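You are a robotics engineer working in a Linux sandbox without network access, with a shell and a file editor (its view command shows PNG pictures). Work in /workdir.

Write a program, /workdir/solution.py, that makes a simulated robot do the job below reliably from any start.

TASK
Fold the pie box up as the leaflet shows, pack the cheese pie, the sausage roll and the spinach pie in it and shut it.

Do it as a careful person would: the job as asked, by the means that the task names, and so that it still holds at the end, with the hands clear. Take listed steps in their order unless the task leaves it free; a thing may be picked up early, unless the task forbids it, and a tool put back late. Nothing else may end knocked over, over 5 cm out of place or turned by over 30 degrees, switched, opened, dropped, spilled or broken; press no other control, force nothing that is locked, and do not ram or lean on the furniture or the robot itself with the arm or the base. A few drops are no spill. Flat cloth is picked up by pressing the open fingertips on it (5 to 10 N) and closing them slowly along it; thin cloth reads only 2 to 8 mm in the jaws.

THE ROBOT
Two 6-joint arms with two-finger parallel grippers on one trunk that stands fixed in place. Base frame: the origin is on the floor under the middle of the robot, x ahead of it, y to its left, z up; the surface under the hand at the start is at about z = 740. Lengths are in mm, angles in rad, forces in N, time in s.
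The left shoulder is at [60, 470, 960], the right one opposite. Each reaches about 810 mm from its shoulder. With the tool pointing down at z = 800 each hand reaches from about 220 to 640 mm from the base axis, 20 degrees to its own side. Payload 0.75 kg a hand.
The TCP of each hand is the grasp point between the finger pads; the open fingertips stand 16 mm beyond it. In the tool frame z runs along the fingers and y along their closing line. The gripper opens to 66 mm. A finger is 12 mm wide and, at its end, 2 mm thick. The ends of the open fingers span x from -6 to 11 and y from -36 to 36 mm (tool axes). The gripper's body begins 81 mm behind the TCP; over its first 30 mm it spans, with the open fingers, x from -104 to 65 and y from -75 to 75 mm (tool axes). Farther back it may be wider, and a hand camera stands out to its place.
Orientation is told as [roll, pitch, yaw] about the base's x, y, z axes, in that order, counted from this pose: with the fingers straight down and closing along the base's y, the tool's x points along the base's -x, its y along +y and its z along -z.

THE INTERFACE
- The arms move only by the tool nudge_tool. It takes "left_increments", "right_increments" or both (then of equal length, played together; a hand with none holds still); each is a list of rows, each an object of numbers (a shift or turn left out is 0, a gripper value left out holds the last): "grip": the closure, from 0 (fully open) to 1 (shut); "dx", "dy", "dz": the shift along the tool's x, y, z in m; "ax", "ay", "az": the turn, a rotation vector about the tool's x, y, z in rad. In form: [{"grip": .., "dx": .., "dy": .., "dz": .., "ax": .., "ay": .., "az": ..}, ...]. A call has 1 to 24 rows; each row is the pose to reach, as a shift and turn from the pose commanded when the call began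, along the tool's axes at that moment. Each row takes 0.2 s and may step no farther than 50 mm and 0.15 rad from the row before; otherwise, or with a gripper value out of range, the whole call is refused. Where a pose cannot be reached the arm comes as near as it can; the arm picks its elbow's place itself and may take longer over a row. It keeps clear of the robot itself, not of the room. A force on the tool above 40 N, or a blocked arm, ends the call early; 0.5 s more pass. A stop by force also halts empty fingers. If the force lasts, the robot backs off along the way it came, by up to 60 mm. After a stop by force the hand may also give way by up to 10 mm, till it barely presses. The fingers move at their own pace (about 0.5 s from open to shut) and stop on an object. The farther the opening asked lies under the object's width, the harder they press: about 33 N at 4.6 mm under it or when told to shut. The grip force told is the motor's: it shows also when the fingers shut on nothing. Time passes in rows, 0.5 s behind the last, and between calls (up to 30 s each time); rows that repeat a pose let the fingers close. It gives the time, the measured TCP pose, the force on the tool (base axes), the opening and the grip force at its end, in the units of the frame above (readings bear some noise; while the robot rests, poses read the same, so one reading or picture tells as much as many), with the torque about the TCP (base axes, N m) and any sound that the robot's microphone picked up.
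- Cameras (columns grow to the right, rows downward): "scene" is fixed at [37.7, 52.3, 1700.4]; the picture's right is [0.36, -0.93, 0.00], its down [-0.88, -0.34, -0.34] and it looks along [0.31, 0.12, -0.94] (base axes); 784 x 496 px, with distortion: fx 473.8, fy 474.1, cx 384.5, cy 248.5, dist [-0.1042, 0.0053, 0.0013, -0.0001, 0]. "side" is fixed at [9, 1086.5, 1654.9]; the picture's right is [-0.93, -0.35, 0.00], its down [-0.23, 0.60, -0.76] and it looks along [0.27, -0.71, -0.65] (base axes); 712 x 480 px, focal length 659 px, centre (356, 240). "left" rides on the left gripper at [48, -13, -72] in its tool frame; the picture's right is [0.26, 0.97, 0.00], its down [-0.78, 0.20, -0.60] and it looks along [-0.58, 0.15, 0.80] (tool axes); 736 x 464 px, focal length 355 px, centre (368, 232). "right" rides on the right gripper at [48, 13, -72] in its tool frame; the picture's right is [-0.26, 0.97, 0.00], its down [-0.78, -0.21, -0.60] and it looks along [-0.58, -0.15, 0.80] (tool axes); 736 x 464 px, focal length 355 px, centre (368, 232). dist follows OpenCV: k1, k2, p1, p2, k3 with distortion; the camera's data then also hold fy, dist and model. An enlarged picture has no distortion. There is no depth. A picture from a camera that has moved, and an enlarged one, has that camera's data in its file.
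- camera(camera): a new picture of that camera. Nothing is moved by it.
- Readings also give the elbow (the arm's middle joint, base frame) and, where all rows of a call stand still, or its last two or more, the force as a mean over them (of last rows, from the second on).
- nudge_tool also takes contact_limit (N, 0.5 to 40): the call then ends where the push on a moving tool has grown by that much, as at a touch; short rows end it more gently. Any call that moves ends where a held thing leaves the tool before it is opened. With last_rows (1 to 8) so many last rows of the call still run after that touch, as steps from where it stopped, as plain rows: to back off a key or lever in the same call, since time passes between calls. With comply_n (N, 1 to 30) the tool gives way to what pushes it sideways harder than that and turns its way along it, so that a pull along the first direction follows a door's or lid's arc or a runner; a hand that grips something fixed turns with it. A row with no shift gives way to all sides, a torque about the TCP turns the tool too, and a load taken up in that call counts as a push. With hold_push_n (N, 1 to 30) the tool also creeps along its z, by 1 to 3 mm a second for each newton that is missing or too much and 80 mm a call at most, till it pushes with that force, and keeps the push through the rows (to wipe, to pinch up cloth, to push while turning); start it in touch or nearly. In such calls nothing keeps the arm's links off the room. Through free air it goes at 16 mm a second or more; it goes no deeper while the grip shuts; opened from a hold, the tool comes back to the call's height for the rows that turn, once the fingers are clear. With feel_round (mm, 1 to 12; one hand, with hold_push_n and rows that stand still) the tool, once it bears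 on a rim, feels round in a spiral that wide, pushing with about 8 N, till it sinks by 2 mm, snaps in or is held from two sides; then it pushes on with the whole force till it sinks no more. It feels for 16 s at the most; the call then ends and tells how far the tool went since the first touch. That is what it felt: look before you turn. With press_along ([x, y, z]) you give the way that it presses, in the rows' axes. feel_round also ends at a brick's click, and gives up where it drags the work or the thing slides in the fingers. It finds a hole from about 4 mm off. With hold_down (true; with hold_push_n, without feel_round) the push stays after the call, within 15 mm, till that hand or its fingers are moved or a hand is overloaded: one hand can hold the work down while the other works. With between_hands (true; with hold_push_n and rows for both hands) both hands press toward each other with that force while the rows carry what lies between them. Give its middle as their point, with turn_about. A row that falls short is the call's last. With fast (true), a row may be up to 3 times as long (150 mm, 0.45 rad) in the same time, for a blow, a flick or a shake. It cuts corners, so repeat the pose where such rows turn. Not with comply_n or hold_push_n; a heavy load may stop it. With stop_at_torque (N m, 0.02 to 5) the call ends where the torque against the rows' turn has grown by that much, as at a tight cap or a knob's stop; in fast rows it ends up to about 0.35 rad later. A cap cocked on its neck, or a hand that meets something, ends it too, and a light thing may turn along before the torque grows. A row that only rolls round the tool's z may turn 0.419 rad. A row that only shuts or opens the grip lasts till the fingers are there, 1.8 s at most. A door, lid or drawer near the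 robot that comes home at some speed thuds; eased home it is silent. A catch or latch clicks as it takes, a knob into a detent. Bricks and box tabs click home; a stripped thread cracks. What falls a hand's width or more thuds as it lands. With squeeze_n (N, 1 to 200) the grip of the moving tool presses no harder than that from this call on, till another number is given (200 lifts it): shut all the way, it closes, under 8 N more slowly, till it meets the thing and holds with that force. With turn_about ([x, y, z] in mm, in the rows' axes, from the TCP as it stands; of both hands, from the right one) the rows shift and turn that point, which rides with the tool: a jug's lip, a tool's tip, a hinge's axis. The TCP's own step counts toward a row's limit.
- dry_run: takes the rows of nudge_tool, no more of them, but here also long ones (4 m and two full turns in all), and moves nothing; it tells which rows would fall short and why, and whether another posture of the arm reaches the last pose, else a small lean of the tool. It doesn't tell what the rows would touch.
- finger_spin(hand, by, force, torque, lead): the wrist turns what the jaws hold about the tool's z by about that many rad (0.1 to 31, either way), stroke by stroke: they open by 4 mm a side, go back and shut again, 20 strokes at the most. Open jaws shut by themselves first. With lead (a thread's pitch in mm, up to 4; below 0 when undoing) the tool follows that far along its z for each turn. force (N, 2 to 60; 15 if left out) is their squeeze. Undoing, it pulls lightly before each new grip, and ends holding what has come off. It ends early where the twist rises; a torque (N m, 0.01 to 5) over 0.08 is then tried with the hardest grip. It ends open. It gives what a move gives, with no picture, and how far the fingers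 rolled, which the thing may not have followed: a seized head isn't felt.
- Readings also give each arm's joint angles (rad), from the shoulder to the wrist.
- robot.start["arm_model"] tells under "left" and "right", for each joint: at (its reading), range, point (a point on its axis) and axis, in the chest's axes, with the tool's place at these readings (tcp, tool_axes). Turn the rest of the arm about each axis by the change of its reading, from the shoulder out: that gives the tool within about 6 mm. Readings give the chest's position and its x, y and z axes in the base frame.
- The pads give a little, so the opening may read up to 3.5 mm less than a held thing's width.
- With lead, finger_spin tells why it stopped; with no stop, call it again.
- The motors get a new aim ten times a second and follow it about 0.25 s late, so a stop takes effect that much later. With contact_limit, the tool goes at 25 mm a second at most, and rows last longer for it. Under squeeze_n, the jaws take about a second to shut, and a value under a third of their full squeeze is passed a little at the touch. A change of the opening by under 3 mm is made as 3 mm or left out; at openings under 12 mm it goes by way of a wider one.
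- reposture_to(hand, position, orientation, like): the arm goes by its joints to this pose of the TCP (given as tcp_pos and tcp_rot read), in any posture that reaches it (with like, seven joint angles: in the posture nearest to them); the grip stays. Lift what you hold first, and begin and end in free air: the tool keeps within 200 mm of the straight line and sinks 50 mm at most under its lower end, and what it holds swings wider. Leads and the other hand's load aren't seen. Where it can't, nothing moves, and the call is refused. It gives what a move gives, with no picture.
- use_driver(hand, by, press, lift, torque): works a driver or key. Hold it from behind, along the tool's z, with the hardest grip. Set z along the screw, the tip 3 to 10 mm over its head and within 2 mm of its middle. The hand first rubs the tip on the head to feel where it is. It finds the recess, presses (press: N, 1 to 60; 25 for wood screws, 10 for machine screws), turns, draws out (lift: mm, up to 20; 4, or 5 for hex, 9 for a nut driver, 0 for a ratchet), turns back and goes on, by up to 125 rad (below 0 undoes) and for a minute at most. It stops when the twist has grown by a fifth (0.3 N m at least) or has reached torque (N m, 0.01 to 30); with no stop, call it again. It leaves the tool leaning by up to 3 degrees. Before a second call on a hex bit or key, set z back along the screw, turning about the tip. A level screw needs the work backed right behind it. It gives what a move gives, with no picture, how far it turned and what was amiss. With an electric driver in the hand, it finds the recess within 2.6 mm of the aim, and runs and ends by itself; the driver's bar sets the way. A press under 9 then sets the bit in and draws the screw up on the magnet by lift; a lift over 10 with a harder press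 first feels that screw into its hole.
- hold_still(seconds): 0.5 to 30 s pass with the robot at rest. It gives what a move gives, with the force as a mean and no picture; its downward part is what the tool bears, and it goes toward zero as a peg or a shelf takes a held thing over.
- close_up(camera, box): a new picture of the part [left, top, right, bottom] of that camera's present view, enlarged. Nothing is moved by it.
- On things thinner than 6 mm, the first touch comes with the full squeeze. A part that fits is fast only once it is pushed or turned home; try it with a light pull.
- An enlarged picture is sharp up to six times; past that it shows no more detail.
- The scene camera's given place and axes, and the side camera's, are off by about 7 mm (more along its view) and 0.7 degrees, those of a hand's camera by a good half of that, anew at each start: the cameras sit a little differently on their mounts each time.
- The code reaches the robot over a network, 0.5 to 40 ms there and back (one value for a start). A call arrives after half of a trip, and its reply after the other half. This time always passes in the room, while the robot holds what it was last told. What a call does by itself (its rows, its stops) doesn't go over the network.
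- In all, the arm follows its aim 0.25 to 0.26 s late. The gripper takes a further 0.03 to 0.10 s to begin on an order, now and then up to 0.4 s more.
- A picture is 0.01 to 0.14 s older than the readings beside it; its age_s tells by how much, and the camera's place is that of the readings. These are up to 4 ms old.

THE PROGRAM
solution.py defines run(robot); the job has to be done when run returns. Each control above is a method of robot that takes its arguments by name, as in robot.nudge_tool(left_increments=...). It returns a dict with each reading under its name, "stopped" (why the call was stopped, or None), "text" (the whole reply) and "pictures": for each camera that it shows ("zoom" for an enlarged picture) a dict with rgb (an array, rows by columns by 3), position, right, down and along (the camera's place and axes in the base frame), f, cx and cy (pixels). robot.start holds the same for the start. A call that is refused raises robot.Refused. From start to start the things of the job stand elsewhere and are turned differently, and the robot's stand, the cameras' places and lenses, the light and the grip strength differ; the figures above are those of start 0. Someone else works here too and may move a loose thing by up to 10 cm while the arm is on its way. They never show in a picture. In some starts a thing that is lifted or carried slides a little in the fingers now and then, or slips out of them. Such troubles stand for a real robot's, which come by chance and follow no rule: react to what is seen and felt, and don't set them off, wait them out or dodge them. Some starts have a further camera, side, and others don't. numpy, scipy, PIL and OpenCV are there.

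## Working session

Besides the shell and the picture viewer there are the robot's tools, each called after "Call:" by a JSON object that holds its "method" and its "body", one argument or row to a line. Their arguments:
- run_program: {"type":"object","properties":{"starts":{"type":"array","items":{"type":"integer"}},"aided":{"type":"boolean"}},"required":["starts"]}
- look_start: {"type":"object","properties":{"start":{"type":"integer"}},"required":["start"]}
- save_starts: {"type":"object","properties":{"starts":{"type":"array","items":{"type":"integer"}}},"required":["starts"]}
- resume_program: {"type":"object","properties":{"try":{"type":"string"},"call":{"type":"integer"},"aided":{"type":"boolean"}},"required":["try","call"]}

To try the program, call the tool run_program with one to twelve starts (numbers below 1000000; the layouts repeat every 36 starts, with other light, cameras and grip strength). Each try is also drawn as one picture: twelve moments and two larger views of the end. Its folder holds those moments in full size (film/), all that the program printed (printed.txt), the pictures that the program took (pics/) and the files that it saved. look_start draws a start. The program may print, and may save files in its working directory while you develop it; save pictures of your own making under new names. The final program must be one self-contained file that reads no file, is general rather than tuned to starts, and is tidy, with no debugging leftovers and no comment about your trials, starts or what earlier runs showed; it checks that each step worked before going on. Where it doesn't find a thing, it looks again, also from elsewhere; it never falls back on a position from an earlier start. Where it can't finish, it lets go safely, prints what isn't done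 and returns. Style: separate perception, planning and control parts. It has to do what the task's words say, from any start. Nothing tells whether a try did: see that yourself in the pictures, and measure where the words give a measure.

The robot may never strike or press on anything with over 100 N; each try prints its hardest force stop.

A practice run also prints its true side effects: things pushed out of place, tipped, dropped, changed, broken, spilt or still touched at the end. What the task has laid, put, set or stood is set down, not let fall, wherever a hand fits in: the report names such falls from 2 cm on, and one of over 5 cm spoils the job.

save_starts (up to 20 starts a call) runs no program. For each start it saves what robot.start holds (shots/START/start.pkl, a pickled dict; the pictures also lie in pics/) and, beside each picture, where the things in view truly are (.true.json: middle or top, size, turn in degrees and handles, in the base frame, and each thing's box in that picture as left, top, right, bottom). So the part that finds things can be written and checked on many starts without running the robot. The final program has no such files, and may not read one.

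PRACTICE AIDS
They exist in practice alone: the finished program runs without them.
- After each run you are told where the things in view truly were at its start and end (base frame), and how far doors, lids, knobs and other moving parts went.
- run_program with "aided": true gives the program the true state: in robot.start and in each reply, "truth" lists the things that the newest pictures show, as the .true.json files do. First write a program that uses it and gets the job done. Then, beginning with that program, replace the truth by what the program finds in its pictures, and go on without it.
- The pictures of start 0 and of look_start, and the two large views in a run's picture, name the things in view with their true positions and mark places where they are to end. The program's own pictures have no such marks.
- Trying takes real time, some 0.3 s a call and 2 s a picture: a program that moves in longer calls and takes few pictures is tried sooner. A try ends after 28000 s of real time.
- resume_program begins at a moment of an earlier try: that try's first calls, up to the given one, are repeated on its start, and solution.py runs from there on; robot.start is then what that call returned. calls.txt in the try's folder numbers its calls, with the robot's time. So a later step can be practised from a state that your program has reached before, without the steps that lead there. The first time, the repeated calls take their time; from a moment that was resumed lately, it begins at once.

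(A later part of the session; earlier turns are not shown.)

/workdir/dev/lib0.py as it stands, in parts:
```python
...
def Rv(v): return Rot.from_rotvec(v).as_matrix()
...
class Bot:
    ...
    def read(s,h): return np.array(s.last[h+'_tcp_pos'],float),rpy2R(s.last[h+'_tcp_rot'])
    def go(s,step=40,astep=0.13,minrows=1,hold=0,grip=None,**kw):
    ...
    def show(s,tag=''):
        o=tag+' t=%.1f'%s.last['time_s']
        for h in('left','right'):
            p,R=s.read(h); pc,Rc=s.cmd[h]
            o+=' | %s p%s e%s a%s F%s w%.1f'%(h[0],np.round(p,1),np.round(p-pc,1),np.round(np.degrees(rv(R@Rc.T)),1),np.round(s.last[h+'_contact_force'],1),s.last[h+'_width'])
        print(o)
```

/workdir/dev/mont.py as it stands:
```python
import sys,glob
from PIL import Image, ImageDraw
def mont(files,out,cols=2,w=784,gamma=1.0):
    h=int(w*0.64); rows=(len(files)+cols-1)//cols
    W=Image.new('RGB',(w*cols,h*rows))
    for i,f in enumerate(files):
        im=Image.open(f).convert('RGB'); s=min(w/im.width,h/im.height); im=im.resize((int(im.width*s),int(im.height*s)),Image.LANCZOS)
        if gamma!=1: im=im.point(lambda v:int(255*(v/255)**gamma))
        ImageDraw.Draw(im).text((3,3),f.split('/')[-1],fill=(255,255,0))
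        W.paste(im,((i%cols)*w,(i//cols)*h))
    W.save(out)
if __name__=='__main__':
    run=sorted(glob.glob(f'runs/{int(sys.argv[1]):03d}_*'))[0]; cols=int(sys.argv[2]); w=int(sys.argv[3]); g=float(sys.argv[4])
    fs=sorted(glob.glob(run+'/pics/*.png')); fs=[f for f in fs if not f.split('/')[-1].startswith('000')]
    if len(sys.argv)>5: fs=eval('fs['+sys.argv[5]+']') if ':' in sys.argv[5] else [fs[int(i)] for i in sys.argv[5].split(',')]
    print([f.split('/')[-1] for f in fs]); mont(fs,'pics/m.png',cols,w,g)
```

View /workdir/pics/m.png

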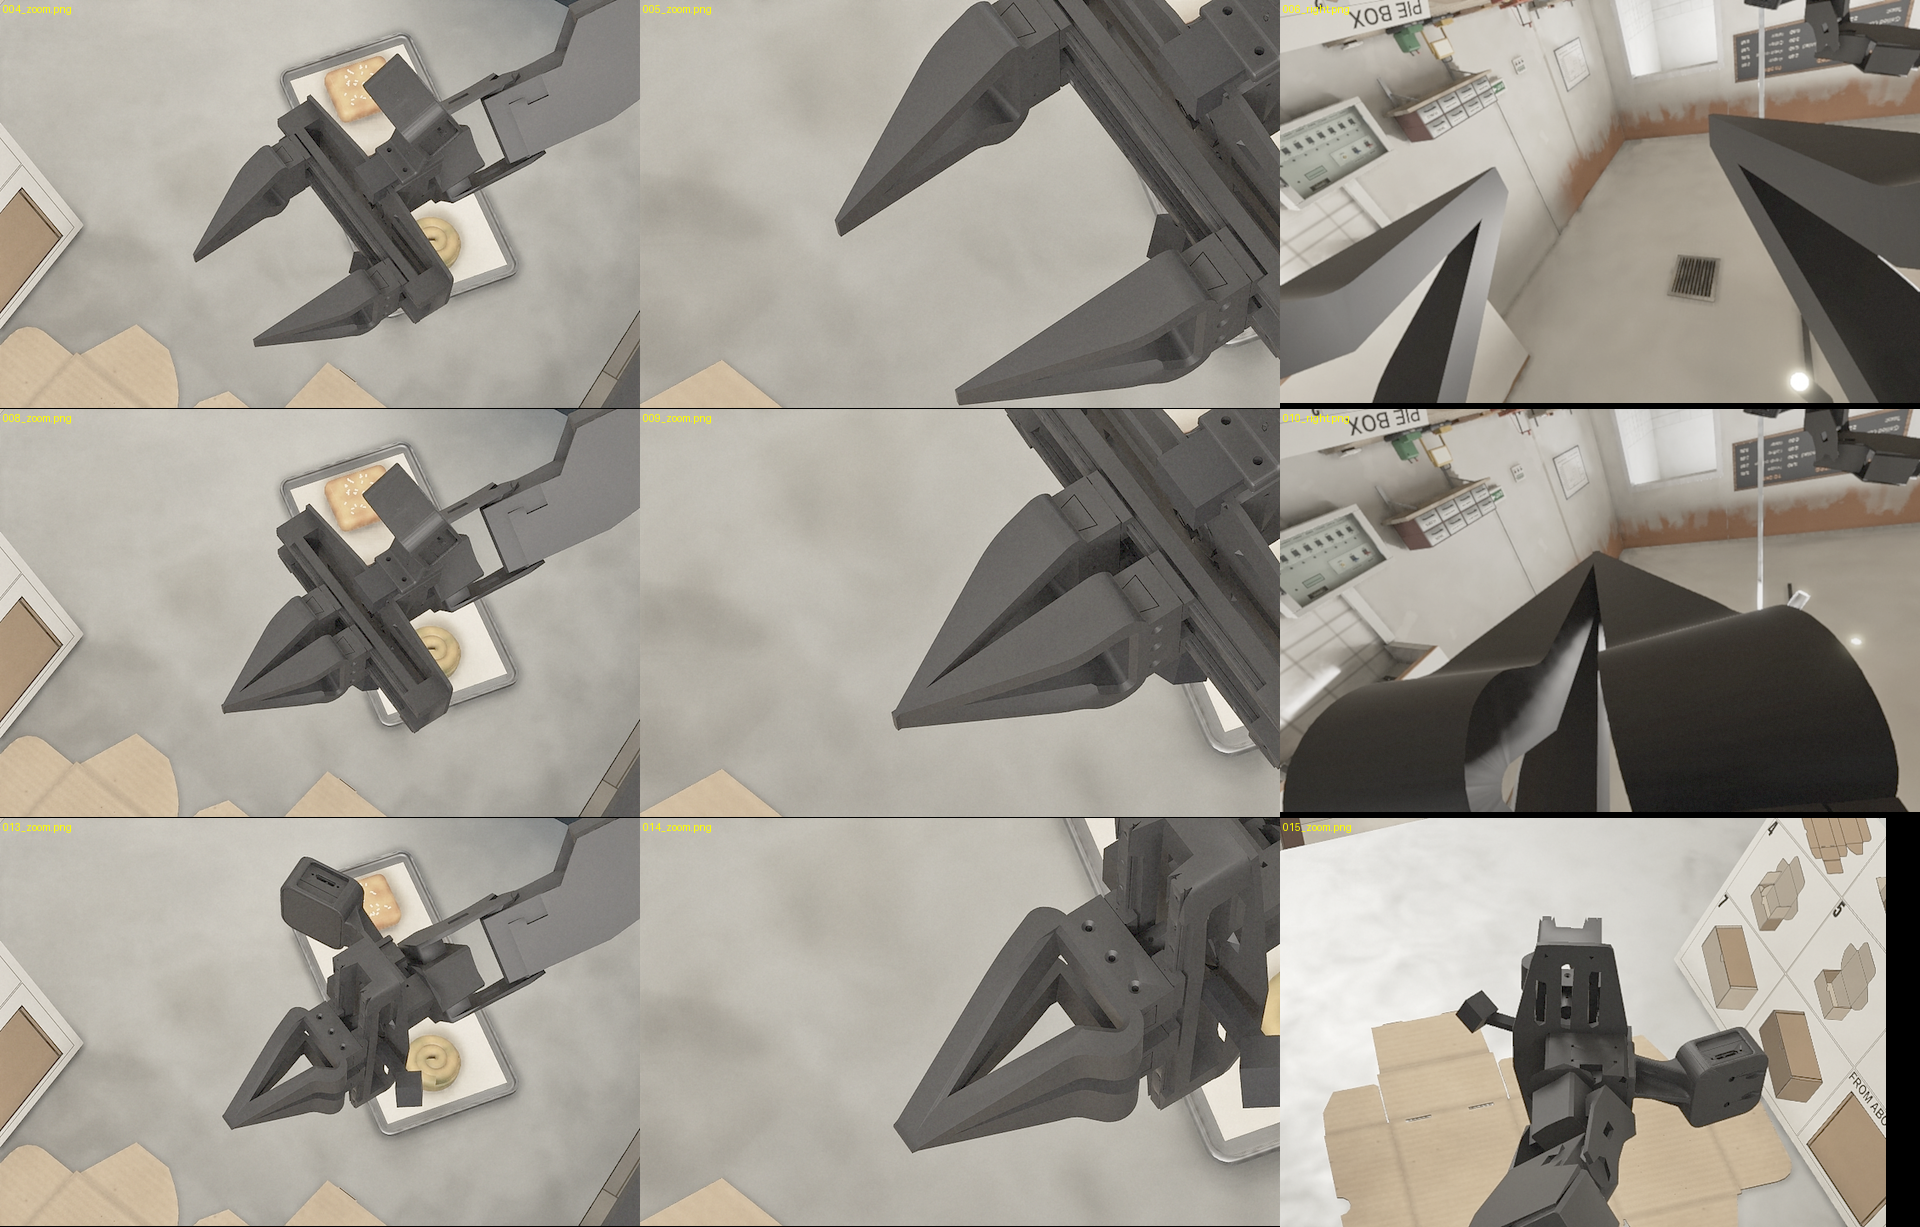

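```bash
cd /workdir; cat >> dev/lib0.py <<'E'
def look(robot,cam,P,half):
    d=robot.start['pictures'].get(cam) or robot.camera(camera=cam)['pictures'][cam]
    R=np.array([d['right'],d['down'],d['along']]); q=R@(np.array(P)-d['position'])
    x=d['f']*q[0]/q[2]+d['cx']; y=d['f']*q[1]/q[2]+d['cy']; h=d['f']*half/q[2]
    return robot.close_up(camera=cam,box=[int(x-h*1.5),int(y-h),int(x+h*1.5),int(y+h)])
SH={'front wall':'FW','back wall':'BW','left front ear':'LFE','right front ear':'RFE','left back ear':'LBE','right back ear':'RBE','left outer wall':'LO','right outer wall':'RO','left wall top':'LT','right wall top':'RT','left inner wall':'LI','right inner wall':'RI','lid':'LID','left lid wing':'LW','right lid wing':'RW'}
def tr(r):
    o=[]
    for t in r.get('truth',[]):
        n=t['name']
        if n=='pie box': o.insert(0,'box%s y%d t%d'%([int(v) for v in t['centre']],t['yaw'],t['tilt']))
        elif n.startswith('pie box') and 'now' in t and abs(t['now'])>0.5: o.append('%s=%d'%(SH.get(n[8:],n[8:]),t['now']))
    return ' '.join(o)
def boxframe(r):
    t=[t for t in r['truth'] if t['name']=='pie box'][0]; a=np.radians(t['yaw'])
    B=Rv([0,0,a]); c=np.array([*t['centre'][:2],740.])
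    return (lambda u,v,w:c+B@np.array([u,v,w],float)),B
def frame(z,y):
    z=np.array(z,float); z/=np.linalg.norm(z); y=np.array(y,float); y-=z*(y@z); y/=np.linalg.norm(y)
    return np.stack([np.cross(y,z),y,z],1)
def tipat(P,R,off=(2,0,16)): return (np.array(P)-R@np.array(off,float),R)
E
cat dev/lib0.py > solution.py; cat >> solution.py <<'E'
def run(robot):
    b=Bot(robot); W,B=boxframe(robot.start)
    Rr=frame([0.25,0.65,-0.7],[-0.9,0.35,0])
    Rl=frame([0,0,-1],-B[:,0])
    b.go(left=tipat(W(-160,-80,80),Rl),right=tipat(W(50,0,80),Rr),grip={'left':1,'right':1},hold=2); b.show()
    b.go(left=tipat(W(-160,-80,20),Rl),right=tipat(W(50,0,20),Rr),hold=1); b.show()
    for z in (10,5,0,-5,-10):
        b.go(left=tipat(W(-160,-80,z),Rl),right=tipat(W(50,0,z),Rr),hold=1); b.show('z%d'%z)
    b.go(left=tipat(W(-160,-80,-3),Rl),hold=1); b.show()
    look(robot,'side',W(-140,-80,10),60)
    for u,z in ((-150,-3),(-142,-3),(-135,-3),(-132,0),(-132,5),(-132,10),(-130,15),(-127,22),(-122,30)):
        r=b.go(left=tipat(W(u,-80,z),Rl),hold=1,step=4); b.show('u%d z%d'%(u,z))
        r=look(robot,'side',W(-140,-80,10),60); print('   ',tr(r))
E
```

```text
(no output)
```

Call:
{"method": "run_program", "body": {
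  "starts": [1],
  "aided": true
}}

```text
start 1: the program ran to its end; ended at 21 s after 27 calls; force stops 0; side effects: pie box is still touched; picture: runs/005_start1/film.png
truly, at the start (base frame, mm): pie box middle [371.0, 172.0, 741.0], turned -96.0 degrees; cheese pie middle [526.0, -306.0, 754.0], turned 54.0 degrees; pie box inside top [375.0, 171.0, 742.0], turned -96.0 degrees; sausage roll middle [455.0, -255.0, 755.0], turned 54.0 degrees; spinach pie middle [383.0, -203.0, 754.0], turned 54.0 degrees; pastry tray middle [455.0, -255.0, 744.0], turned 54.0 degrees; pie box front wall middle [281.0, 181.0, 741.0], turned to 0.0 degrees (shut 90.0, open 0.0); pie box right front ear middle [271.0, 67.0, 741.0], turned to -0.0 degrees (shut 90.0, open 0.0); pie box right outer wall middle [359.0, 49.0, 741.0], turned to -0.0 degrees (shut 90.0, open 0.0); pie box right wall top middle [356.0, 15.0, 741.0], turned to 0.0 degrees (shut 90.0, open 0.0); pie box back wall middle [461.0, 163.0, 741.0], turned to -0.0 degrees (shut 90.0, open 0.0); pie box right back ear middle [448.0, 49.0, 741.0], turned to 0.0 degrees (shut 90.0, open 0.0); pie box right inner wall middle [352.0, -18.0, 741.0], turned to 0.0 degrees (shut 90.0, open 0.0); pie box left front ear middle [294.0, 294.0, 741.0], turned to -0.0 degrees (shut 90.0, open 0.0); pie box left outer wall middle [383.0, 294.0, 741.0], turned to -0.0 degrees (shut 90.0, open 0.0); pie box left back ear middle [471.0, 277.0, 741.0], turned to 0.0 degrees (shut 90.0, open 0.0)
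truly, at the end (base frame, mm): pie box middle [370.0, 163.0, 741.0], turned -93.0 degrees; cheese pie middle [526.0, -306.0, 754.0], turned 54.0 degrees; pie box inside top [374.0, 163.0, 742.0], turned -93.0 degrees; sausage roll middle [455.0, -255.0, 755.0], turned 54.0 degrees; spinach pie middle [383.0, -203.0, 754.0], turned 54.0 degrees; pie box left front ear middle [288.0, 282.0, 741.0], turned to 0.5 degrees (shut 90.0, open 0.0); pie box right outer wall middle [363.0, 40.0, 741.0], turned to 0.0 degrees (shut 90.0, open 0.0); pie box left outer wall middle [378.0, 286.0, 741.0], turned to 0.0 degrees (shut 90.0, open 0.0); pie box left wall top middle [380.0, 320.0, 741.0], turned to 0.0 degrees (shut 90.0, open 0.0); pie box front wall middle [280.0, 168.0, 741.0], turned to 0.1 degrees (shut 90.0, open 0.0); pie box left inner wall middle [381.0, 354.0, 741.0], turned to 0.0 degrees (shut 90.0, open 0.0); pie box back wall middle [461.0, 158.0, 741.0], turned to 0.0 degrees (shut 90.0, open 0.0); pie box right front ear middle [275.0, 54.0, 741.0], turned to 0.0 degrees (shut 90.0, open 0.0); pie box right wall top middle [361.0, 6.0, 741.0], turned to 0.0 degrees (shut 90.0, open 0.0); pie box right back ear middle [453.0, 44.0, 741.0], turned to 0.1 degrees (shut 90.0, open 0.0); pie box right inner wall middle [359.0, -28.0, 741.0], turned to 0.0 degrees (shut 90.0, open 0.0)
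truly, parts that move: pie box front wall turns from 90 (shut) to 0 (open) degrees: 0 at the start, 0 to 0.1 on the way, 0.1 at the end; pie box right front ear turns from 90 (shut) to 0 (open) degrees: -0 at the start, -0 to -0 on the way, 0 at the end; pie box right outer wall turns from 90 (shut) to 0 (open) degrees: -0 at the start, -0 to -0 on the way, 0 at the end; pie box right wall top turns from 90 (shut) to 0 (open) degrees: 0 at the start, 0 to 0 on the way, 0 at the end; pie box back wall turns from 90 (shut) to 0 (open) degrees: -0 at the start, -0 to -0 on the way, 0 at the end; pie box right back ear turns from 90 (shut) to 0 (open) degrees: 0 at the start, 0 to 0.1 on the way, 0.1 at the end; pie box right inner wall turns from 90 (shut) to 0 (open) degrees: 0 at the start, 0 to 0 on the way, 0 at the end; pie box left front ear turns from 90 (shut) to 0 (open) degrees: -0 at the start, -0 to 1.1 on the way, 0.5 at the end
0.6 -0.4 -0.2] F[-2.1 -3.5  4.6] w0.0
z-5 t=8.0 | l p[311.8 334.6 756.7] e[ 1.6 -4.7  5.7] a[-0.8 -0.2  0.1] F[-2.2  1.4 12.5] w0.0 | r p[367.1 113.4 754.9] e[4.9 0.3 7.1] a[-0.  -0.7 -0. ] F[-1.9 -2.3  4.7] w0.0
z-10 t=8.9 | l p[312.1 334.8 756.6] e[ 1.9 -4.5 10.6] a[-0.8 -0.3  0.1] F[-8.1  6.4 33.4] w0.0 | r p[368.9 116.3 754.3] e[ 6.7  3.2 11.5] a[ 0.4 -1.  -0.2] F[-2.3 -3.5  8.2] w0.0
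 t=9.8 | l p[311.9 334.7 756.7] e[ 1.7 -4.6  3.7] a[-0.8 -0.2  0.1] F[-2.3  1.7 14.4] w0.0 | r p[369.1 116.5 754.4] e[ 6.9  3.4 11.6] a[ 0.5 -1.  -0.2] F[-2.9 -2.2  8.6] w0.0
u-150 z-3 t=11.2 | l p[312.  334.7 756.7] e[2.9 5.4 3.7] a[-0.4  0.2  0.7] F[-3.3 10.2 11.2] w0.0 | r p[369.1 116.6 754.4] e[ 6.9  3.5 11.6] a[ 0.5 -1.  -0.2] F[-1.8 -2.7  8.8] w0.0
    box[371, 172, 741] y-96 t0
u-142 z-3 t=12.3 | l p[311.4 329.7 756.8] e[3.1 8.3 3.8] a[-0.1  0.4  1.1] F[-2.5 11.4 12.4] w0.0 | r p[369.2 116.7 754.4] e[ 7.   3.6 11.6] a[ 0.5 -1.  -0.2] F[-1.9 -2.   8.5] w0.0
    box[371, 172, 741] y-96 t0
u-135 z-3 t=13.5 | l p[311.2 326.  756.6] e[ 3.7 11.6  3.6] a[0.  0.5 1.6] F[-2.8 14.1 13.2] w0.0 | r p[369.2 116.8 754.4] e[ 7.   3.7 11.6] a[ 0.5 -1.  -0.2] F[-1.8 -2.   7.3] w0.0
    box[371, 172, 741] y-96 t0
u-132 z0 t=14.6 | l p[306.3 314.5 756.8] e[-0.9  3.1  0.8] a[-0.2  0.5  0.1] F[-3.5  4.7  1.2] w0.0 | r p[369.7 116.9 754.7] e[ 7.5  3.8 11.9] a[ 0.6 -1.1 -0.3] F[-1.  -1.4  7.3] w0.0
    box[371, 163, 741] y-94 t0
u-132 z5 t=15.8 | l p[305.4 313.9 757.8] e[-1.8  2.5 -3.2] a[-0.   0.8  0.1] F[ 0.6  1.5 -1.7] w0.0 | r p[369.8 117.  754.7] e[ 7.6  3.9 11.9] a[ 0.6 -1.1 -0.3] F[-1.  -1.3  8.6] w0.0
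    box[370, 163, 741] y-93 t0 LFE=1
u-132 z10 t=16.9 | l p[304.2 312.  763.7] e[-3.   0.6 -2.3] a[-0.   0.9 -0.2] F[-0.1  0.1 -3.3] w0.0 | r p[369.8 117.1 754.7] e[ 7.6  4.  11.9] a[ 0.7 -1.1 -0.2] F[-2.  -2.1  7.2] w0.0
    box[370, 163, 741] y-93 t0
u-130 z15 t=18.0 | l p[304.3 311.3 768.7] e[-2.7  1.9 -2.3] a[-0.   1.  -0.1] F[-0.4  1.2 -3.8] w0.0 | r p[369.8 117.1 754.7] e[ 7.6  4.  11.9] a[ 0.7 -1.1 -0.2] F[-1.5 -1.1  8.2] w0.0
    box[370, 163, 741] y-93 t0
u-127 z22 t=19.2 | l p[302.9 308.5 774.6] e[-3.8  2.  -3.4] a[-0.  1. -0.] F[-0.2  1.5 -2.7] w0.0 | r p[369.8 117.2 754.7] e[ 7.6  4.1 11.9] a[ 0.7 -1.1 -0.2] F[-0.7 -0.2  8.3] w0.0
    box[370, 163, 741] y-93 t0
u-122 z30 t=20.5 | l p[303.2 303.9 782.6] e[-3.   2.4 -3.4] a[-0.  1. -0.] F[-0.1  2.3 -3.1] w0.0 | r p[369.8 117.2 754.7] e[ 7.6  4.1 11.9] a[ 0.7 -1.1 -0.2] F[-1.  -1.6  7. ] w0.0
    box[370, 163, 741] y-93 t0
```

```bash
cd /workdir; head -6 runs/005_start1/printed.txt; python3 dev/mont.py 5 3 520 0.7 0,2,3,4,5,6
```

```text
 t=3.2 | l p[312.1 334.3 841.5] e[ 1.9 -5.   5.5] a[-0.9 -0.4 -0.1] F[-0.1 -0.5  1.8] w0.0 | r p[364.4 108.8 828. ] e[ 2.2 -4.3 -4.8] a[-1.1 -0.1 -0.1] F[-3.2 -5.2  1. ] w0.0
 t=4.3 | l p[312.3 334.3 780. ] e[ 2.1 -5.   4. ] a[-0.9 -0.4 -0.1] F[ 0.5 -0.5  1.5] w0.0 | r p[365.3 110.8 771.7] e[ 3.1 -2.3 -1.1] a[-1.1 -0.1 -0. ] F[-3.2 -4.5  2.1] w0.0
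z10 t=5.2 | l p[312.3 334.4 769.2] e[ 2.1 -4.9  3.2] a[-0.8 -0.3 -0. ] F[0.3 0.2 1.5] w0.0 | r p[365.4 110.5 762.7] e[ 3.2 -2.6 -0.1] a[-1.1 -0.1 -0.1] F[-3.1 -4.6  2.5] w0.0
z5 t=6.2 | l p[311.8 334.5 764.8] e[ 1.6 -4.8  3.8] a[-0.8 -0.2  0.1] F[ 0.6 -0.3  2. ] w0.0 | r p[364.9 110.2 757. ] e[ 2.7 -2.9 -0.8] a[-1.1 -0.1 -0. ] F[-3.2 -4.3  2.6] w0.0
z0 t=7.1 | l p[312.  334.7 759.7] e[ 1.8 -4.6  3.7] a[-0.7 -0.2  0.1] F[-0.5  0.1  2.2] w0.0 | r p[365.6 111.2 755. ] e[ 3.4 -1.9  2.2] a[-0.6 -0.4 -0.2] F[-2.1 -3.5  4.6] w0.0
z-5 t=8.0 | l p[311.8 334.6 756.7] e[ 1.6 -4.7  5.7] a[-0.8 -0.2  0.1] F[-2.2  1.4 12.5] w0.0 | r p[367.1 113.4 754.9] e[4.9 0.3 7.1] a[-0.  -0.7 -0. ] F[-1.9 -2.3  4.7] w0.0
['010_zoom.png', '015_zoom.png', '017_zoom.png', '019_zoom.png', '021_zoom.png', '024_zoom.png']
```

View /workdir/pics/m.png

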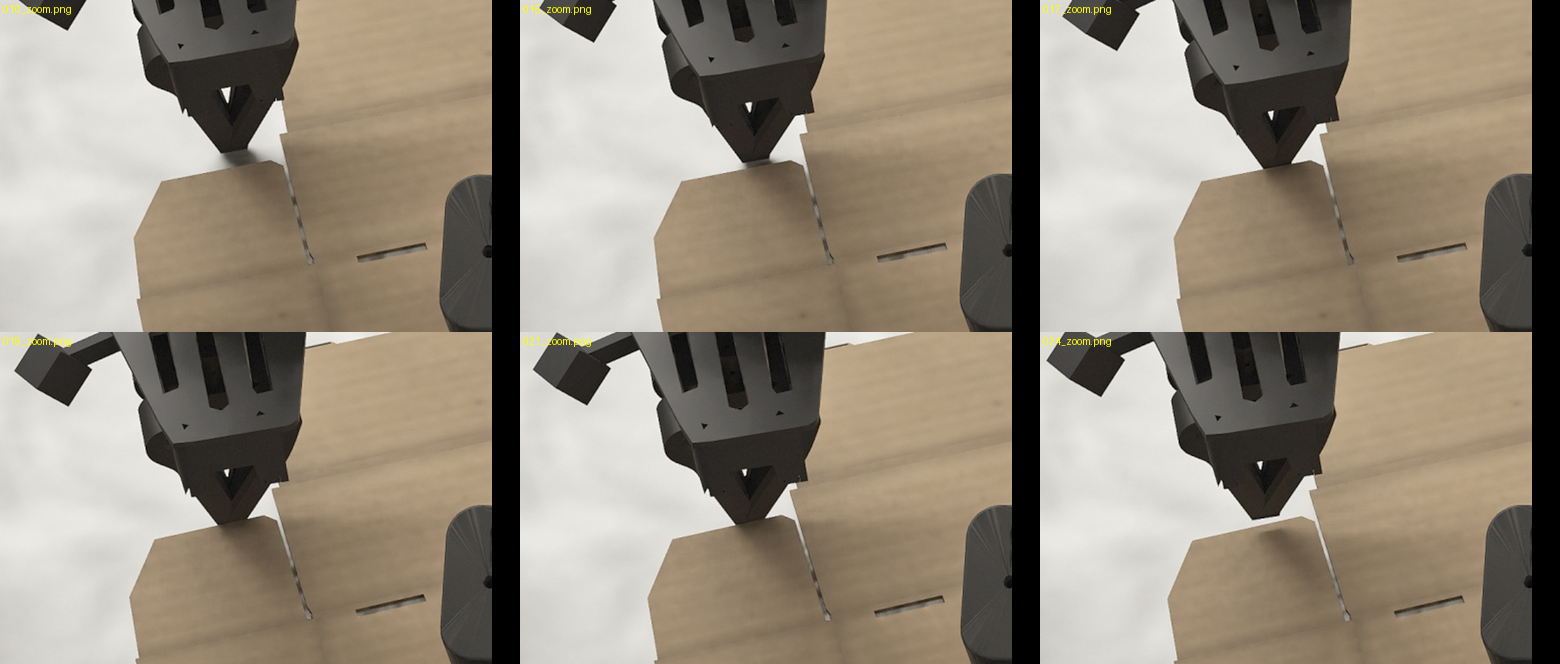

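View /workdir/runs/005_start1/film.png

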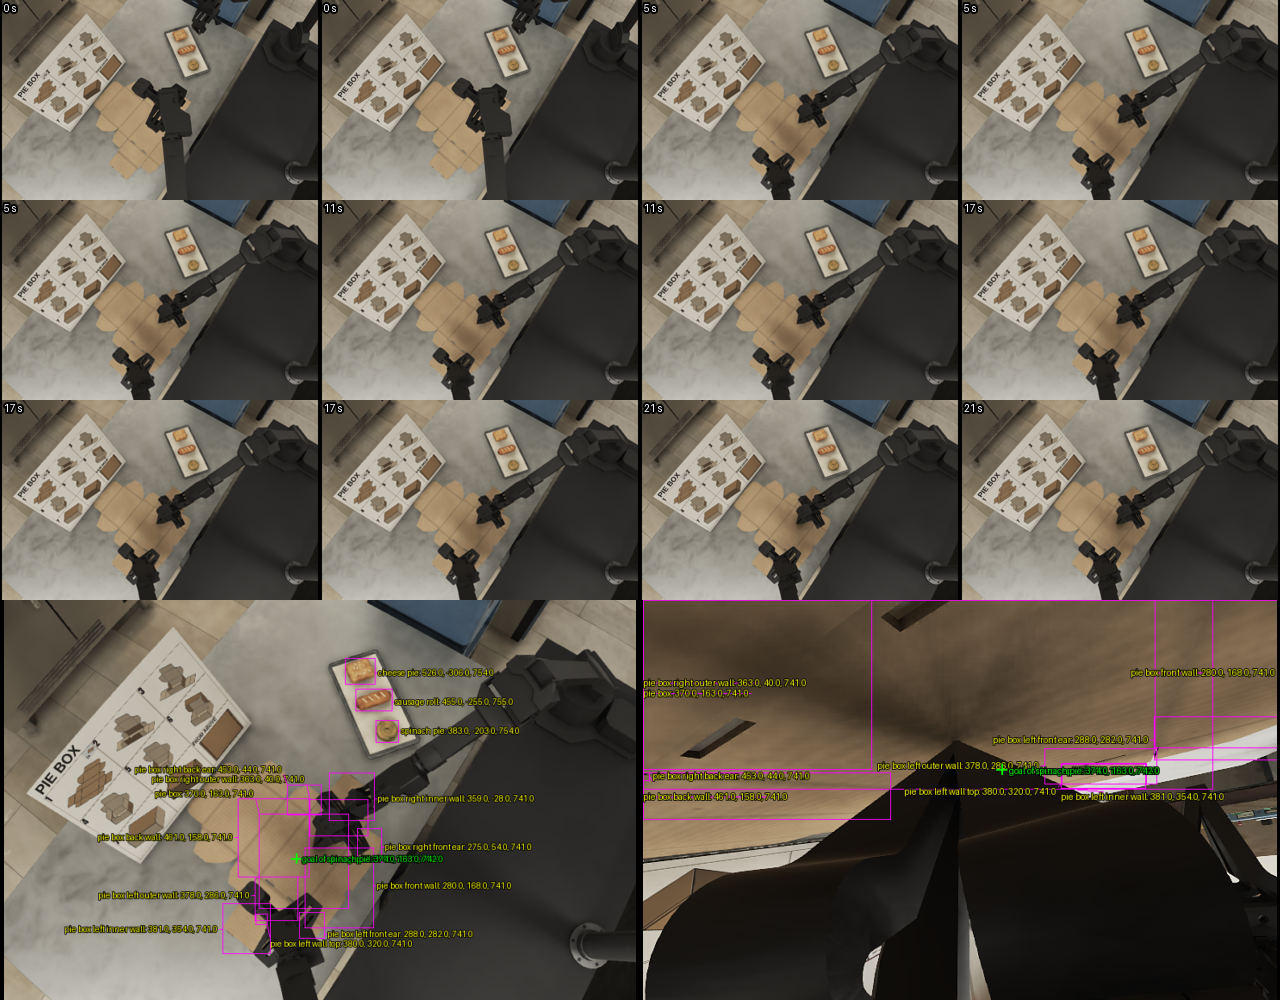

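```bash
cd /workdir; cat >> dev/lib0.py <<'E'
_LOG=open('log.txt','w')
def print(*a):
    _LOG.write(' '.join(str(x) for x in a)+'\n'); _LOG.flush()
def sh(b,h,tag=''):
    p,R=b.read(h); pc,Rc=b.cmd[h]
    print(tag,'p%s e%s F%s'%(np.round(p,1),np.round(p-pc,1),np.round(b.last[h+'_contact_force'],1)),tr(b.last))
E
cat dev/lib0.py > solution.py; cat >> solution.py <<'E'
def run(robot):
    b=Bot(robot); W,B=boxframe(robot.start)
    Rr=frame([0.25,0.65,-0.7],[-0.9,0.35,0])
    th=np.radians(40)
    Rl=frame(B@[np.sin(th),0,-np.cos(th)],-B[:,0])
    b.go(left=tipat(W(-160,-80,80),Rl),right=tipat(W(50,-70,80),Rr),grip={'left':1,'right':1},hold=2); b.show()
    b.go(left=tipat(W(-160,-80,20),Rl),right=tipat(W(50,-70,20),Rr),hold=1); b.show()
    for z in (10,5,0,-3):
        b.go(left=tipat(W(-160,-80,z),Rl),right=tipat(W(50,-70,z),Rr),hold=1); b.show('z%d'%z)
    b.go(right=tipat(W(50,-70,-30),Rr),hold=1,step=8); b.show()
    look(robot,'side',W(-140,-80,10),60); robot.camera(camera='scene')
    for u,z in ((-150,-2),(-142,-2),(-135,-2),(-130,-2),(-130,1),(-130,5),(-130,10),(-128,15),(-125,22),(-120,30),(-110,38),(-100,42),(-85,42),(-70,40),(-100,60),(-150,60)):
        r=b.go(left=tipat(W(u,-80,z),Rl),hold=1,step=4); sh(b,'left','u%d z%d'%(u,z))
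        if z in(5,22,60): r=look(robot,'side',W(-120,-80,20),70); print('   ',tr(r))
    for i in range(3):
        r=robot.hold_still(seconds=5); print(tr(r))
E
```

```text
(no output)
```

Call:
{"method": "run_program", "body": {
  "starts": [1],
  "aided": true
}}

```text
start 1: the program ran to its end; ended at 49 s after 32 calls; force stops 0; side effects: pie box front is still touched; picture: runs/006_start1/film.png
truly, at the start (base frame, mm): pie box middle [371.0, 172.0, 741.0], turned -96.0 degrees; cheese pie middle [526.0, -306.0, 754.0], turned 54.0 degrees; pie box inside top [375.0, 171.0, 742.0], turned -96.0 degrees; sausage roll middle [455.0, -255.0, 755.0], turned 54.0 degrees; spinach pie middle [383.0, -203.0, 754.0], turned 54.0 degrees; pastry tray middle [455.0, -255.0, 744.0], turned 54.0 degrees; pie box front wall middle [281.0, 181.0, 741.0], turned to 0.0 degrees (shut 90.0, open 0.0); pie box right front ear middle [271.0, 67.0, 741.0], turned to -0.0 degrees (shut 90.0, open 0.0); pie box right outer wall middle [359.0, 49.0, 741.0], turned to -0.0 degrees (shut 90.0, open 0.0); pie box right wall top middle [356.0, 15.0, 741.0], turned to 0.0 degrees (shut 90.0, open 0.0); pie box back wall middle [461.0, 163.0, 741.0], turned to -0.0 degrees (shut 90.0, open 0.0); pie box right back ear middle [448.0, 49.0, 741.0], turned to 0.0 degrees (shut 90.0, open 0.0); pie box right inner wall middle [352.0, -18.0, 741.0], turned to 0.0 degrees (shut 90.0, open 0.0); pie box left front ear middle [294.0, 294.0, 741.0], turned to -0.0 degrees (shut 90.0, open 0.0); pie box left outer wall middle [383.0, 294.0, 741.0], turned to -0.0 degrees (shut 90.0, open 0.0); pie box left back ear middle [471.0, 277.0, 741.0], turned to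 0.0 degrees (shut 90.0, open 0.0)
truly, at the end (base frame, mm): pie box middle [370.0, 161.0, 741.0], turned -95.0 degrees; cheese pie middle [526.0, -306.0, 754.0], turned 54.0 degrees; pie box inside top [374.0, 161.0, 742.0], turned -95.0 degrees; sausage roll middle [455.0, -255.0, 755.0], turned 54.0 degrees; spinach pie middle [383.0, -203.0, 754.0], turned 54.0 degrees; pie box front wall middle [280.0, 170.0, 741.0], turned to 0.1 degrees (shut 90.0, open 0.0); pie box right front ear middle [270.0, 56.0, 741.0], turned to 0.4 degrees (shut 90.0, open 0.0); pie box left front ear middle [292.0, 284.0, 741.0], turned to 0.0 degrees (shut 90.0, open 0.0); pie box left wall top middle [385.0, 318.0, 741.0], turned to -0.0 degrees (shut 90.0, open 0.0); pie box left inner wall middle [388.0, 352.0, 741.0], turned to -0.0 degrees (shut 90.0, open 0.0); pie box left outer wall middle [382.0, 284.0, 741.0], turned to 0.1 degrees (shut 90.0, open 0.0); pie box right outer wall middle [358.0, 39.0, 741.0], turned to 0.0 degrees (shut 90.0, open 0.0); pie box right wall top middle [355.0, 5.0, 741.0], turned to -0.0 degrees (shut 90.0, open 0.0); pie box back wall middle [460.0, 153.0, 741.0], turned to -0.1 degrees (shut 90.0, open 0.0); pie box right inner wall middle [352.0, -29.0, 741.0], turned to -0.0 degrees (shut 90.0, open 0.0); pie box right back ear middle [447.0, 39.0, 741.0], turned to 0.0 degrees (shut 90.0, open 0.0)
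truly, parts that move: pie box front wall turns from 90 (shut) to 0 (open) degrees: 0 at the start, 0 to 0.1 on the way, 0.1 at the end; pie box right front ear turns from 90 (shut) to 0 (open) degrees: -0 at the start, -0 to 0.4 on the way, 0.4 at the end; pie box right outer wall turns from 90 (shut) to 0 (open) degrees: -0 at the start, -0 to -0 on the way, 0 at the end; pie box right wall top turns from 90 (shut) to 0 (open) degrees: 0 at the start, 0 to 0 on the way, -0 at the end; pie box back wall turns from 90 (shut) to 0 (open) degrees: -0 at the start, -0.2 to -0 on the way, -0.1 at the end; pie box right back ear turns from 90 (shut) to 0 (open) degrees: 0 at the start, 0 to 0 on the way, 0 at the end; pie box right inner wall turns from 90 (shut) to 0 (open) degrees: 0 at the start, 0 to 0 on the way, -0 at the end; pie box left front ear turns from 90 (shut) to 0 (open) degrees: -0 at the start, -0 to 0.7 on the way, 0 at the end
```

```bash
cd /workdir; cat runs/006*/log.txt || ls runs/006*
```

```text
 t=3.2 | l p[313.6 344.4 836.8] e[ 2.4 -5.1  4.5] a[-0.7 -0.4 -0.1] F[1.2 0.  1.2] w0.0 | r p[295.6 115.8 827.6] e[ 3.  -4.6 -5.2] a[-1.2 -0.3 -0.4] F[-1.8 -5.6  0.8] w0.0
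 t=4.4 | l p[310.5 344.2 775.2] e[-0.7 -5.3  2.9] a[-0.8 -0.1 -0. ] F[-0.2 -0.6  1.8] w0.0 | r p[295.6 117.2 770.7] e[ 3.  -3.2 -2.1] a[-1.3 -0.5  0.1] F[-0.9 -5.5  2.4] w0.0
z10 t=5.3 | l p[308.5 344.2 764.9] e[-2.7 -5.3  2.6] a[-0.8  0.2 -0. ] F[-3.4  0.2  2.5] w0.0 | r p[295.6 116.6 761.3] e[ 3.  -3.8 -1.5] a[-1.3 -0.4 -0.1] F[-1.9 -6.   3.1] w0.0
z5 t=6.2 | l p[309.5 343.9 760.7] e[-1.7 -5.6  3.4] a[-0.8  0.1  0.2] F[-1.5  0.4  2.9] w0.0 | r p[295.5 117.  756.5] e[ 2.9 -3.4 -1.3] a[-1.3 -0.4 -0.1] F[-1.2 -4.9  1.9] w0.0
z0 t=7.2 | l p[309.3 343.9 755.4] e[-1.9 -5.6  3.1] a[-0.8  0.2  0.1] F[-2.5  0.1  2.4] w0.0 | r p[295.8 118.3 753.5] e[ 3.2 -2.1  0.7] a[-0.8 -0.5 -0.2] F[-1.3 -4.8  3.9] w0.0
z-3 t=8.1 | l p[309.6 344.  755. ] e[-1.6 -5.5  5.7] a[-1.1  0.1  0. ] F[-5.6  4.4 14.7] w0.0 | r p[296.  119.3 753.5] e[ 3.4 -1.1  3.7] a[-0.5 -0.8 -0. ] F[-1.4 -5.1  4. ] w0.0
 t=9.6 | l p[309.7 344.1 754.9] e[-1.5 -5.4  5.6] a[-1.2  0.1  0. ] F[-5.9  5.5 13.4] w0.0 | r p[300.5 134.3 752.1] e[ 7.9 13.9 29.3] a[ 3.  -1.9  0.1] F[-0.8 -3.3 15.1] w0.0
u-150 z-2 p[309.8 344.3 754.7] e[-0.4  4.7  4.4] F[-8.8 17.  18.6] box[371, 172, 741] y-96 t0
u-142 z-2 p[315.5 338.  754.8] e[6.2 6.4 4.5] F[-3.1 13.1 14.5] box[371, 172, 741] y-96 t0
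u-135 z-2 p[317.1 330.5 755.2] e[8.5 5.9 4.9] F[-0.9 11.7 10. ] box[371, 172, 741] y-96 t0
u-130 z-2 p[314.3 320.2 754.9] e[6.2 0.5 4.6] F[-1.3  6.4  5.8] box[370, 162, 741] y-96 t0 LFE=0
u-130 z1 p[313.  320.4 754.7] e[4.9 0.7 1.4] F[1.1 5.7 2. ] box[370, 162, 741] y-96 t0 LFE=0
u-130 z5 p[311.8 318.7 756.6] e[ 3.7 -1.  -0.7] F[ 1.5  2.5 -2.1] box[370, 161, 741] y-95 t0
    box[370, 161, 741] y-95 t0
u-130 z10 p[311.4 316.1 761. ] e[ 3.3 -3.6 -1.3] F[ 2.8  0.4 -3.9] box[370, 161, 741] y-95 t0
u-128 z15 p[310.8 314.3 767.7] e[ 2.9 -3.4  0.4] F[ 2.1  0.3 -4. ] box[370, 161, 741] y-95 t0
u-125 z22 p[311.1 311.8 774.6] e[ 3.5 -2.9  0.3] F[ 3.1  0.  -4.4] box[370, 161, 741] y-95 t0
    box[370, 161, 741] y-95 t0
u-120 z30 p[310.1 307.2 781.4] e[ 3.1 -2.5 -0.9] F[ 1.8  0.1 -4. ] box[370, 161, 741] y-95 t0
u-110 z38 p[308.8 298.  790.4] e[ 2.8 -1.8  0.1] F[ 2.3 -0.1 -3.6] box[370, 161, 741] y-95 t0
u-100 z42 p[306.1 286.5 794.1] e[ 1.1 -3.3 -0.2] F[ 3.3  0.5 -2.7] box[370, 161, 741] y-95 t0
u-85 z42 p[302.  272.9 794.1] e[-1.4 -2.  -0.2] F[-1.3  0.1 -1.3] box[370, 161, 741] y-95 t0
u-70 z40 p[302.1 258.7 794.9] e[ 0.3 -1.3  2.6] F[-2.7  2.   1.5] box[370, 161, 741] y-95 t0
u-100 z60 p[305.8 284.1 812.4] e[ 0.8 -5.7  0.1] F[ 2.8 -1.2 -4.4] box[370, 161, 741] y-95 t0
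    box[370, 161, 741] y-95 t0
u-150 z60 p[311.1 333.9 813. ] e[ 0.9 -5.7  0.7] F[ 0.1 -1.2 -0.7] box[370, 161, 741] y-95 t0
    box[370, 161, 741] y-95 t0
box[370, 161, 741] y-95 t0
box[370, 161, 741] y-95 t0
box[370, 161, 741] y-95 t0
```

```bash
cd /workdir; cat dev/lib0.py > solution.py; cat >> solution.py <<'E'
def run(robot):
    b=Bot(robot); W,B=boxframe(robot.start)
    Rr=frame([0.25,0.65,-0.7],[-0.9,0.35,0])
    th=np.radians(40)
    Rl=frame(B@[np.sin(th),0,-np.cos(th)],-B[:,0])
    b.go(left=tipat(W(-160,-80,80),Rl),right=tipat(W(50,-70,80),Rr),grip={'left':1,'right':1},hold=2); b.show()
    b.go(left=tipat(W(-160,-80,20),Rl),right=tipat(W(50,-70,20),Rr),hold=1); b.show()
    for z in (5,-3):
        b.go(left=tipat(W(-160,-80,z),Rl),right=tipat(W(50,-70,z),Rr),hold=1); b.show('z%d'%z)
    b.go(right=tipat(W(40,-70,-30),Rr),hold=1,step=8); b.show()
    look(robot,'side',W(50,-70,10),40)
    for u,z in ((-142,-2),(-130,-2),(-120,-2),(-115,-2),(-115,1),(-115,5),(-115,10),(-115,15),(-112,22),(-108,30),(-100,38),(-90,42),(-75,42),(-60,40),(-100,60),(-150,60)):
        r=b.go(left=tipat(W(u,-80,z),Rl),hold=1,step=4); sh(b,'left','u%d z%d'%(u,z));  sh(b,'right','      ')
        if z in(1,): r=look(robot,'side',W(50,-70,10),40)
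        if z in(1,10,22,60): r=look(robot,'side',W(-120,-80,20),70)
    for i in range(3):
        r=robot.hold_still(seconds=5); print(tr(r))
E
```

```text
(no output)
```

Call:
{"method": "run_program", "body": {
  "starts": [1],
  "aided": true
}}

```text
start 1: the program ran to its end; ended at 48 s after 31 calls; force stops 1, the hardest at 40 N; side effects: none; picture: runs/007_start1/film.png
truly, at the start (base frame, mm): pie box middle [371.0, 172.0, 741.0], turned -96.0 degrees; cheese pie middle [526.0, -306.0, 754.0], turned 54.0 degrees; pie box inside top [375.0, 171.0, 742.0], turned -96.0 degrees; sausage roll middle [455.0, -255.0, 755.0], turned 54.0 degrees; spinach pie middle [383.0, -203.0, 754.0], turned 54.0 degrees; pastry tray middle [455.0, -255.0, 744.0], turned 54.0 degrees; pie box front wall middle [281.0, 181.0, 741.0], turned to 0.0 degrees (shut 90.0, open 0.0); pie box right front ear middle [271.0, 67.0, 741.0], turned to -0.0 degrees (shut 90.0, open 0.0); pie box right outer wall middle [359.0, 49.0, 741.0], turned to -0.0 degrees (shut 90.0, open 0.0); pie box right wall top middle [356.0, 15.0, 741.0], turned to 0.0 degrees (shut 90.0, open 0.0); pie box back wall middle [461.0, 163.0, 741.0], turned to -0.0 degrees (shut 90.0, open 0.0); pie box right back ear middle [448.0, 49.0, 741.0], turned to 0.0 degrees (shut 90.0, open 0.0); pie box right inner wall middle [352.0, -18.0, 741.0], turned to 0.0 degrees (shut 90.0, open 0.0); pie box left front ear middle [294.0, 294.0, 741.0], turned to -0.0 degrees (shut 90.0, open 0.0); pie box left outer wall middle [383.0, 294.0, 741.0], turned to -0.0 degrees (shut 90.0, open 0.0); pie box left back ear middle [471.0, 277.0, 741.0], turned to 0.0 degrees (shut 90.0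, open 0.0)
truly, at the end (base frame, mm): pie box middle [371.0, 167.0, 741.0], turned -95.0 degrees; cheese pie middle [526.0, -306.0, 754.0], turned 54.0 degrees; pie box inside top [375.0, 166.0, 742.0], turned -95.0 degrees; sausage roll middle [455.0, -255.0, 755.0], turned 54.0 degrees; spinach pie middle [383.0, -203.0, 754.0], turned 54.0 degrees; pie box front wall middle [282.0, 175.0, 741.0], turned to 0.0 degrees (shut 90.0, open 0.0); pie box right front ear middle [272.0, 61.0, 741.0], turned to 0.0 degrees (shut 90.0, open 0.0); pie box left inner wall middle [389.0, 357.0, 741.0], turned to -0.0 degrees (shut 90.0, open 0.0); pie box left front ear middle [293.0, 289.0, 741.0], turned to -0.0 degrees (shut 90.0, open 0.0); pie box left wall top middle [386.0, 323.0, 741.0], turned to -0.0 degrees (shut 90.0, open 0.0); pie box left outer wall middle [382.0, 289.0, 741.0], turned to 0.0 degrees (shut 90.0, open 0.0); pie box right outer wall middle [360.0, 44.0, 741.0], turned to 0.0 degrees (shut 90.0, open 0.0); pie box right wall top middle [357.0, 10.0, 741.0], turned to -0.0 degrees (shut 90.0, open 0.0); pie box back wall middle [462.0, 159.0, 741.0], turned to -0.0 degrees (shut 90.0, open 0.0); pie box right inner wall middle [354.0, -24.0, 741.0], turned to 0.0 degrees (shut 90.0, open 0.0); pie box right back ear middle [450.0, 45.0, 741.0], turned to 0.0 degrees (shut 90.0, open 0.0)
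truly, parts that move: pie box front wall turns from 90 (shut) to 0 (open) degrees: 0 at the start, 0 to 0 on the way, 0 at the end; pie box right front ear turns from 90 (shut) to 0 (open) degrees: -0 at the start, -0 to -0 on the way, 0 at the end; pie box right outer wall turns from 90 (shut) to 0 (open) degrees: -0 at the start, -0 to -0 on the way, 0 at the end; pie box right wall top turns from 90 (shut) to 0 (open) degrees: 0 at the start, 0 to 0 on the way, -0 at the end; pie box back wall turns from 90 (shut) to 0 (open) degrees: -0 at the start, -0 to -0 on the way, -0 at the end; pie box right back ear turns from 90 (shut) to 0 (open) degrees: 0 at the start, 0 to 0 on the way, 0 at the end; pie box right inner wall turns from 90 (shut) to 0 (open) degrees: 0 at the start, 0 to 0 on the way, 0 at the end; pie box left front ear turns from 90 (shut) to 0 (open) degrees: -0 at the start, -0 to -0 on the way, -0 at the end
```

```bash
cd /workdir; tail -n +5 runs/007*/log.txt; python3 dev/mont.py 7 3 520 0.7
```

```text
 t=7.7 | l p[309.2 343.9 754.8] e[-2.  -5.6  5.5] a[-1.1  0.1 -0. ] F[-5.7  4.9 12.1] w0.0 | r p[304.1 141.1 752.7] e[10.4 10.8 29.9] a[ 2.7 -1.9 -0.1] F[-0.2 -3.  14.5] w0.0
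u-142 z-2 p[313.7 340.8 754.7] e[4.4 9.2 4.4] F[-7.1 20.  21.7] box[371, 172, 741] y-96 t0
       p[304.2 141.3 752.7] e[10.5 11.  29.9] F[-0.7 -2.8 15. ] box[371, 172, 741] y-96 t0
STOP stopped in row 4 (left hand): the force on the tool passed its limit at 40 N (the readings are from after the stop); the commanded pose is now the measured one
u-130 z-2 p[317.2 333.6 756.7] e[ 9.1 13.9  6.4] F[-0.6 -0.9  2.1] box[371, 172, 741] y-96 t0
       p[302.8 142.  752.3] e[ 9.1 11.7 29.5] F[ 0.4 -0.7  2.2] box[371, 172, 741] y-96 t0
u-120 z-2 p[318.1 328.8 756.4] e[11.1 19.1  6.1] F[0.4 1.4 1.1] box[371, 171, 741] y-96 t0
       p[303.  142.1 752.5] e[ 9.3 11.8 29.7] F[ 0.6 -0.8  0. ] box[371, 171, 741] y-96 t0
u-115 z-2 p[318.  324.  756.4] e[11.5 19.2  6.1] F[0.  1.6 1.7] box[372, 167, 741] y-95 t0
       p[303.  142.  752.5] e[ 9.3 11.7 29.7] F[-0.3 -0.3 -0.7] box[372, 167, 741] y-95 t0
u-115 z1 p[317.3 323.7 756.3] e[10.8 18.9  3. ] F[ 2.2 -0.1 -1.8] box[371, 167, 741] y-95 t0
       p[303.1 142.  752.6] e[ 9.4 11.7 29.8] F[-0.2  0.1 -0.5] box[371, 167, 741] y-95 t0
u-115 z5 p[317.4 324.  759. ] e[10.9 19.2  1.7] F[ 2.6  0.2 -4. ] box[371, 167, 741] y-95 t0
       p[303.1 142.  752.6] e[ 9.4 11.7 29.8] F[-0.3  0.   0.5] box[371, 167, 741] y-95 t0
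u-115 z10 p[317.4 323.  764.6] e[10.9 18.2  2.3] F[ 2.5  0.6 -3.6] box[371, 167, 741] y-95 t0
       p[303.1 142.  752.6] e[ 9.4 11.7 29.8] F[-0.3 -0.4 -0.8] box[371, 167, 741] y-95 t0
u-115 z15 p[317.5 321.4 770.5] e[11.  16.6  3.2] F[ 2.4 -0.3 -3.1] box[371, 167, 741] y-95 t0
       p[303.2 141.9 752.6] e[ 9.5 11.6 29.8] F[ 0.7 -0.2 -0.6] box[371, 167, 741] y-95 t0
u-112 z22 p[318.  319.4 777.3] e[11.8 17.6  3. ] F[ 2.9 -0.5 -4.1] box[371, 167, 741] y-95 t0
       p[303.2 141.9 752.6] e[ 9.5 11.6 29.8] F[-0.5 -0.8 -0.4] box[371, 167, 741] y-95 t0
u-108 z30 p[317.6 316.3 784.4] e[11.8 18.5  2.1] F[ 2.8  0.3 -4.4] box[371, 167, 741] y-95 t0
       p[303.3 141.9 752.6] e[ 9.6 11.6 29.8] F[-0.2 -1.3 -0.3] box[371, 167, 741] y-95 t0
u-100 z38 p[315.  308.3 792.3] e[10.  18.5  2. ] F[ 3.3  0.2 -4. ] box[371, 167, 741] y-95 t0
       p[303.3 141.8 752.6] e[ 9.6 11.5 29.8] F[-0.1  0.  -0.3] box[371, 167, 741] y-95 t0
u-90 z42 p[312.3 298.2 796.9] e[ 8.4 18.3  2.6] F[ 1.2  0.5 -3.5] box[371, 167, 741] y-95 t0
       p[303.3 141.8 752.6] e[ 9.6 11.5 29.8] F[ 0.1 -0.4  0. ] box[371, 167, 741] y-95 t0
u-75 z42 p[309.1 284.1 796.9] e[ 6.8 19.1  2.6] F[-0.3  1.4 -0.5] box[371, 167, 741] y-95 t0
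       p[303.6 141.6 753. ] e[ 9.9 11.3 30.2] F[-0.2  0.7 -0.2] box[371, 167, 741] y-95 t0
u-60 z40 p[308.9 269.8 797.5] e[ 8.1 19.7  5.2] F[-3.2  2.1  1.5] box[371, 167, 741] y-95 t0
       p[303.6 141.6 753. ] e[ 9.9 11.3 30.2] F[-0.2 -0.9 -0.9] box[371, 167, 741] y-95 t0
u-100 z60 p[313.5 306.5 813.9] e[ 8.5 16.7  1.6] F[ 1.8 -1.8 -2.5] box[371, 167, 741] y-95 t0
       p[303.7 141.5 753. ] e[10.  11.2 30.2] F[ 1.1 -0.4  0.9] box[371, 167, 741] y-95 t0
u-150 z60 p[314.3 354.3 815.6] e[ 4.1 14.7  3.3] F[ 0.7 -0.2 -1.5] box[371, 167, 741] y-95 t0
       p[303.8 141.5 753. ] e[10.1 11.2 30.2] F[-0.4 -0.8 -0.6] box[371, 167, 741] y-95 t0
box[371, 167, 741] y-95 t0
box[371, 167, 741] y-95 t0
box[371, 167, 741] y-95 t0
['007_zoom.png', '014_zoom.png', '015_zoom.png', '019_zoom.png', '022_zoom.png', '031_zoom.png', '033_zoom.png']
```

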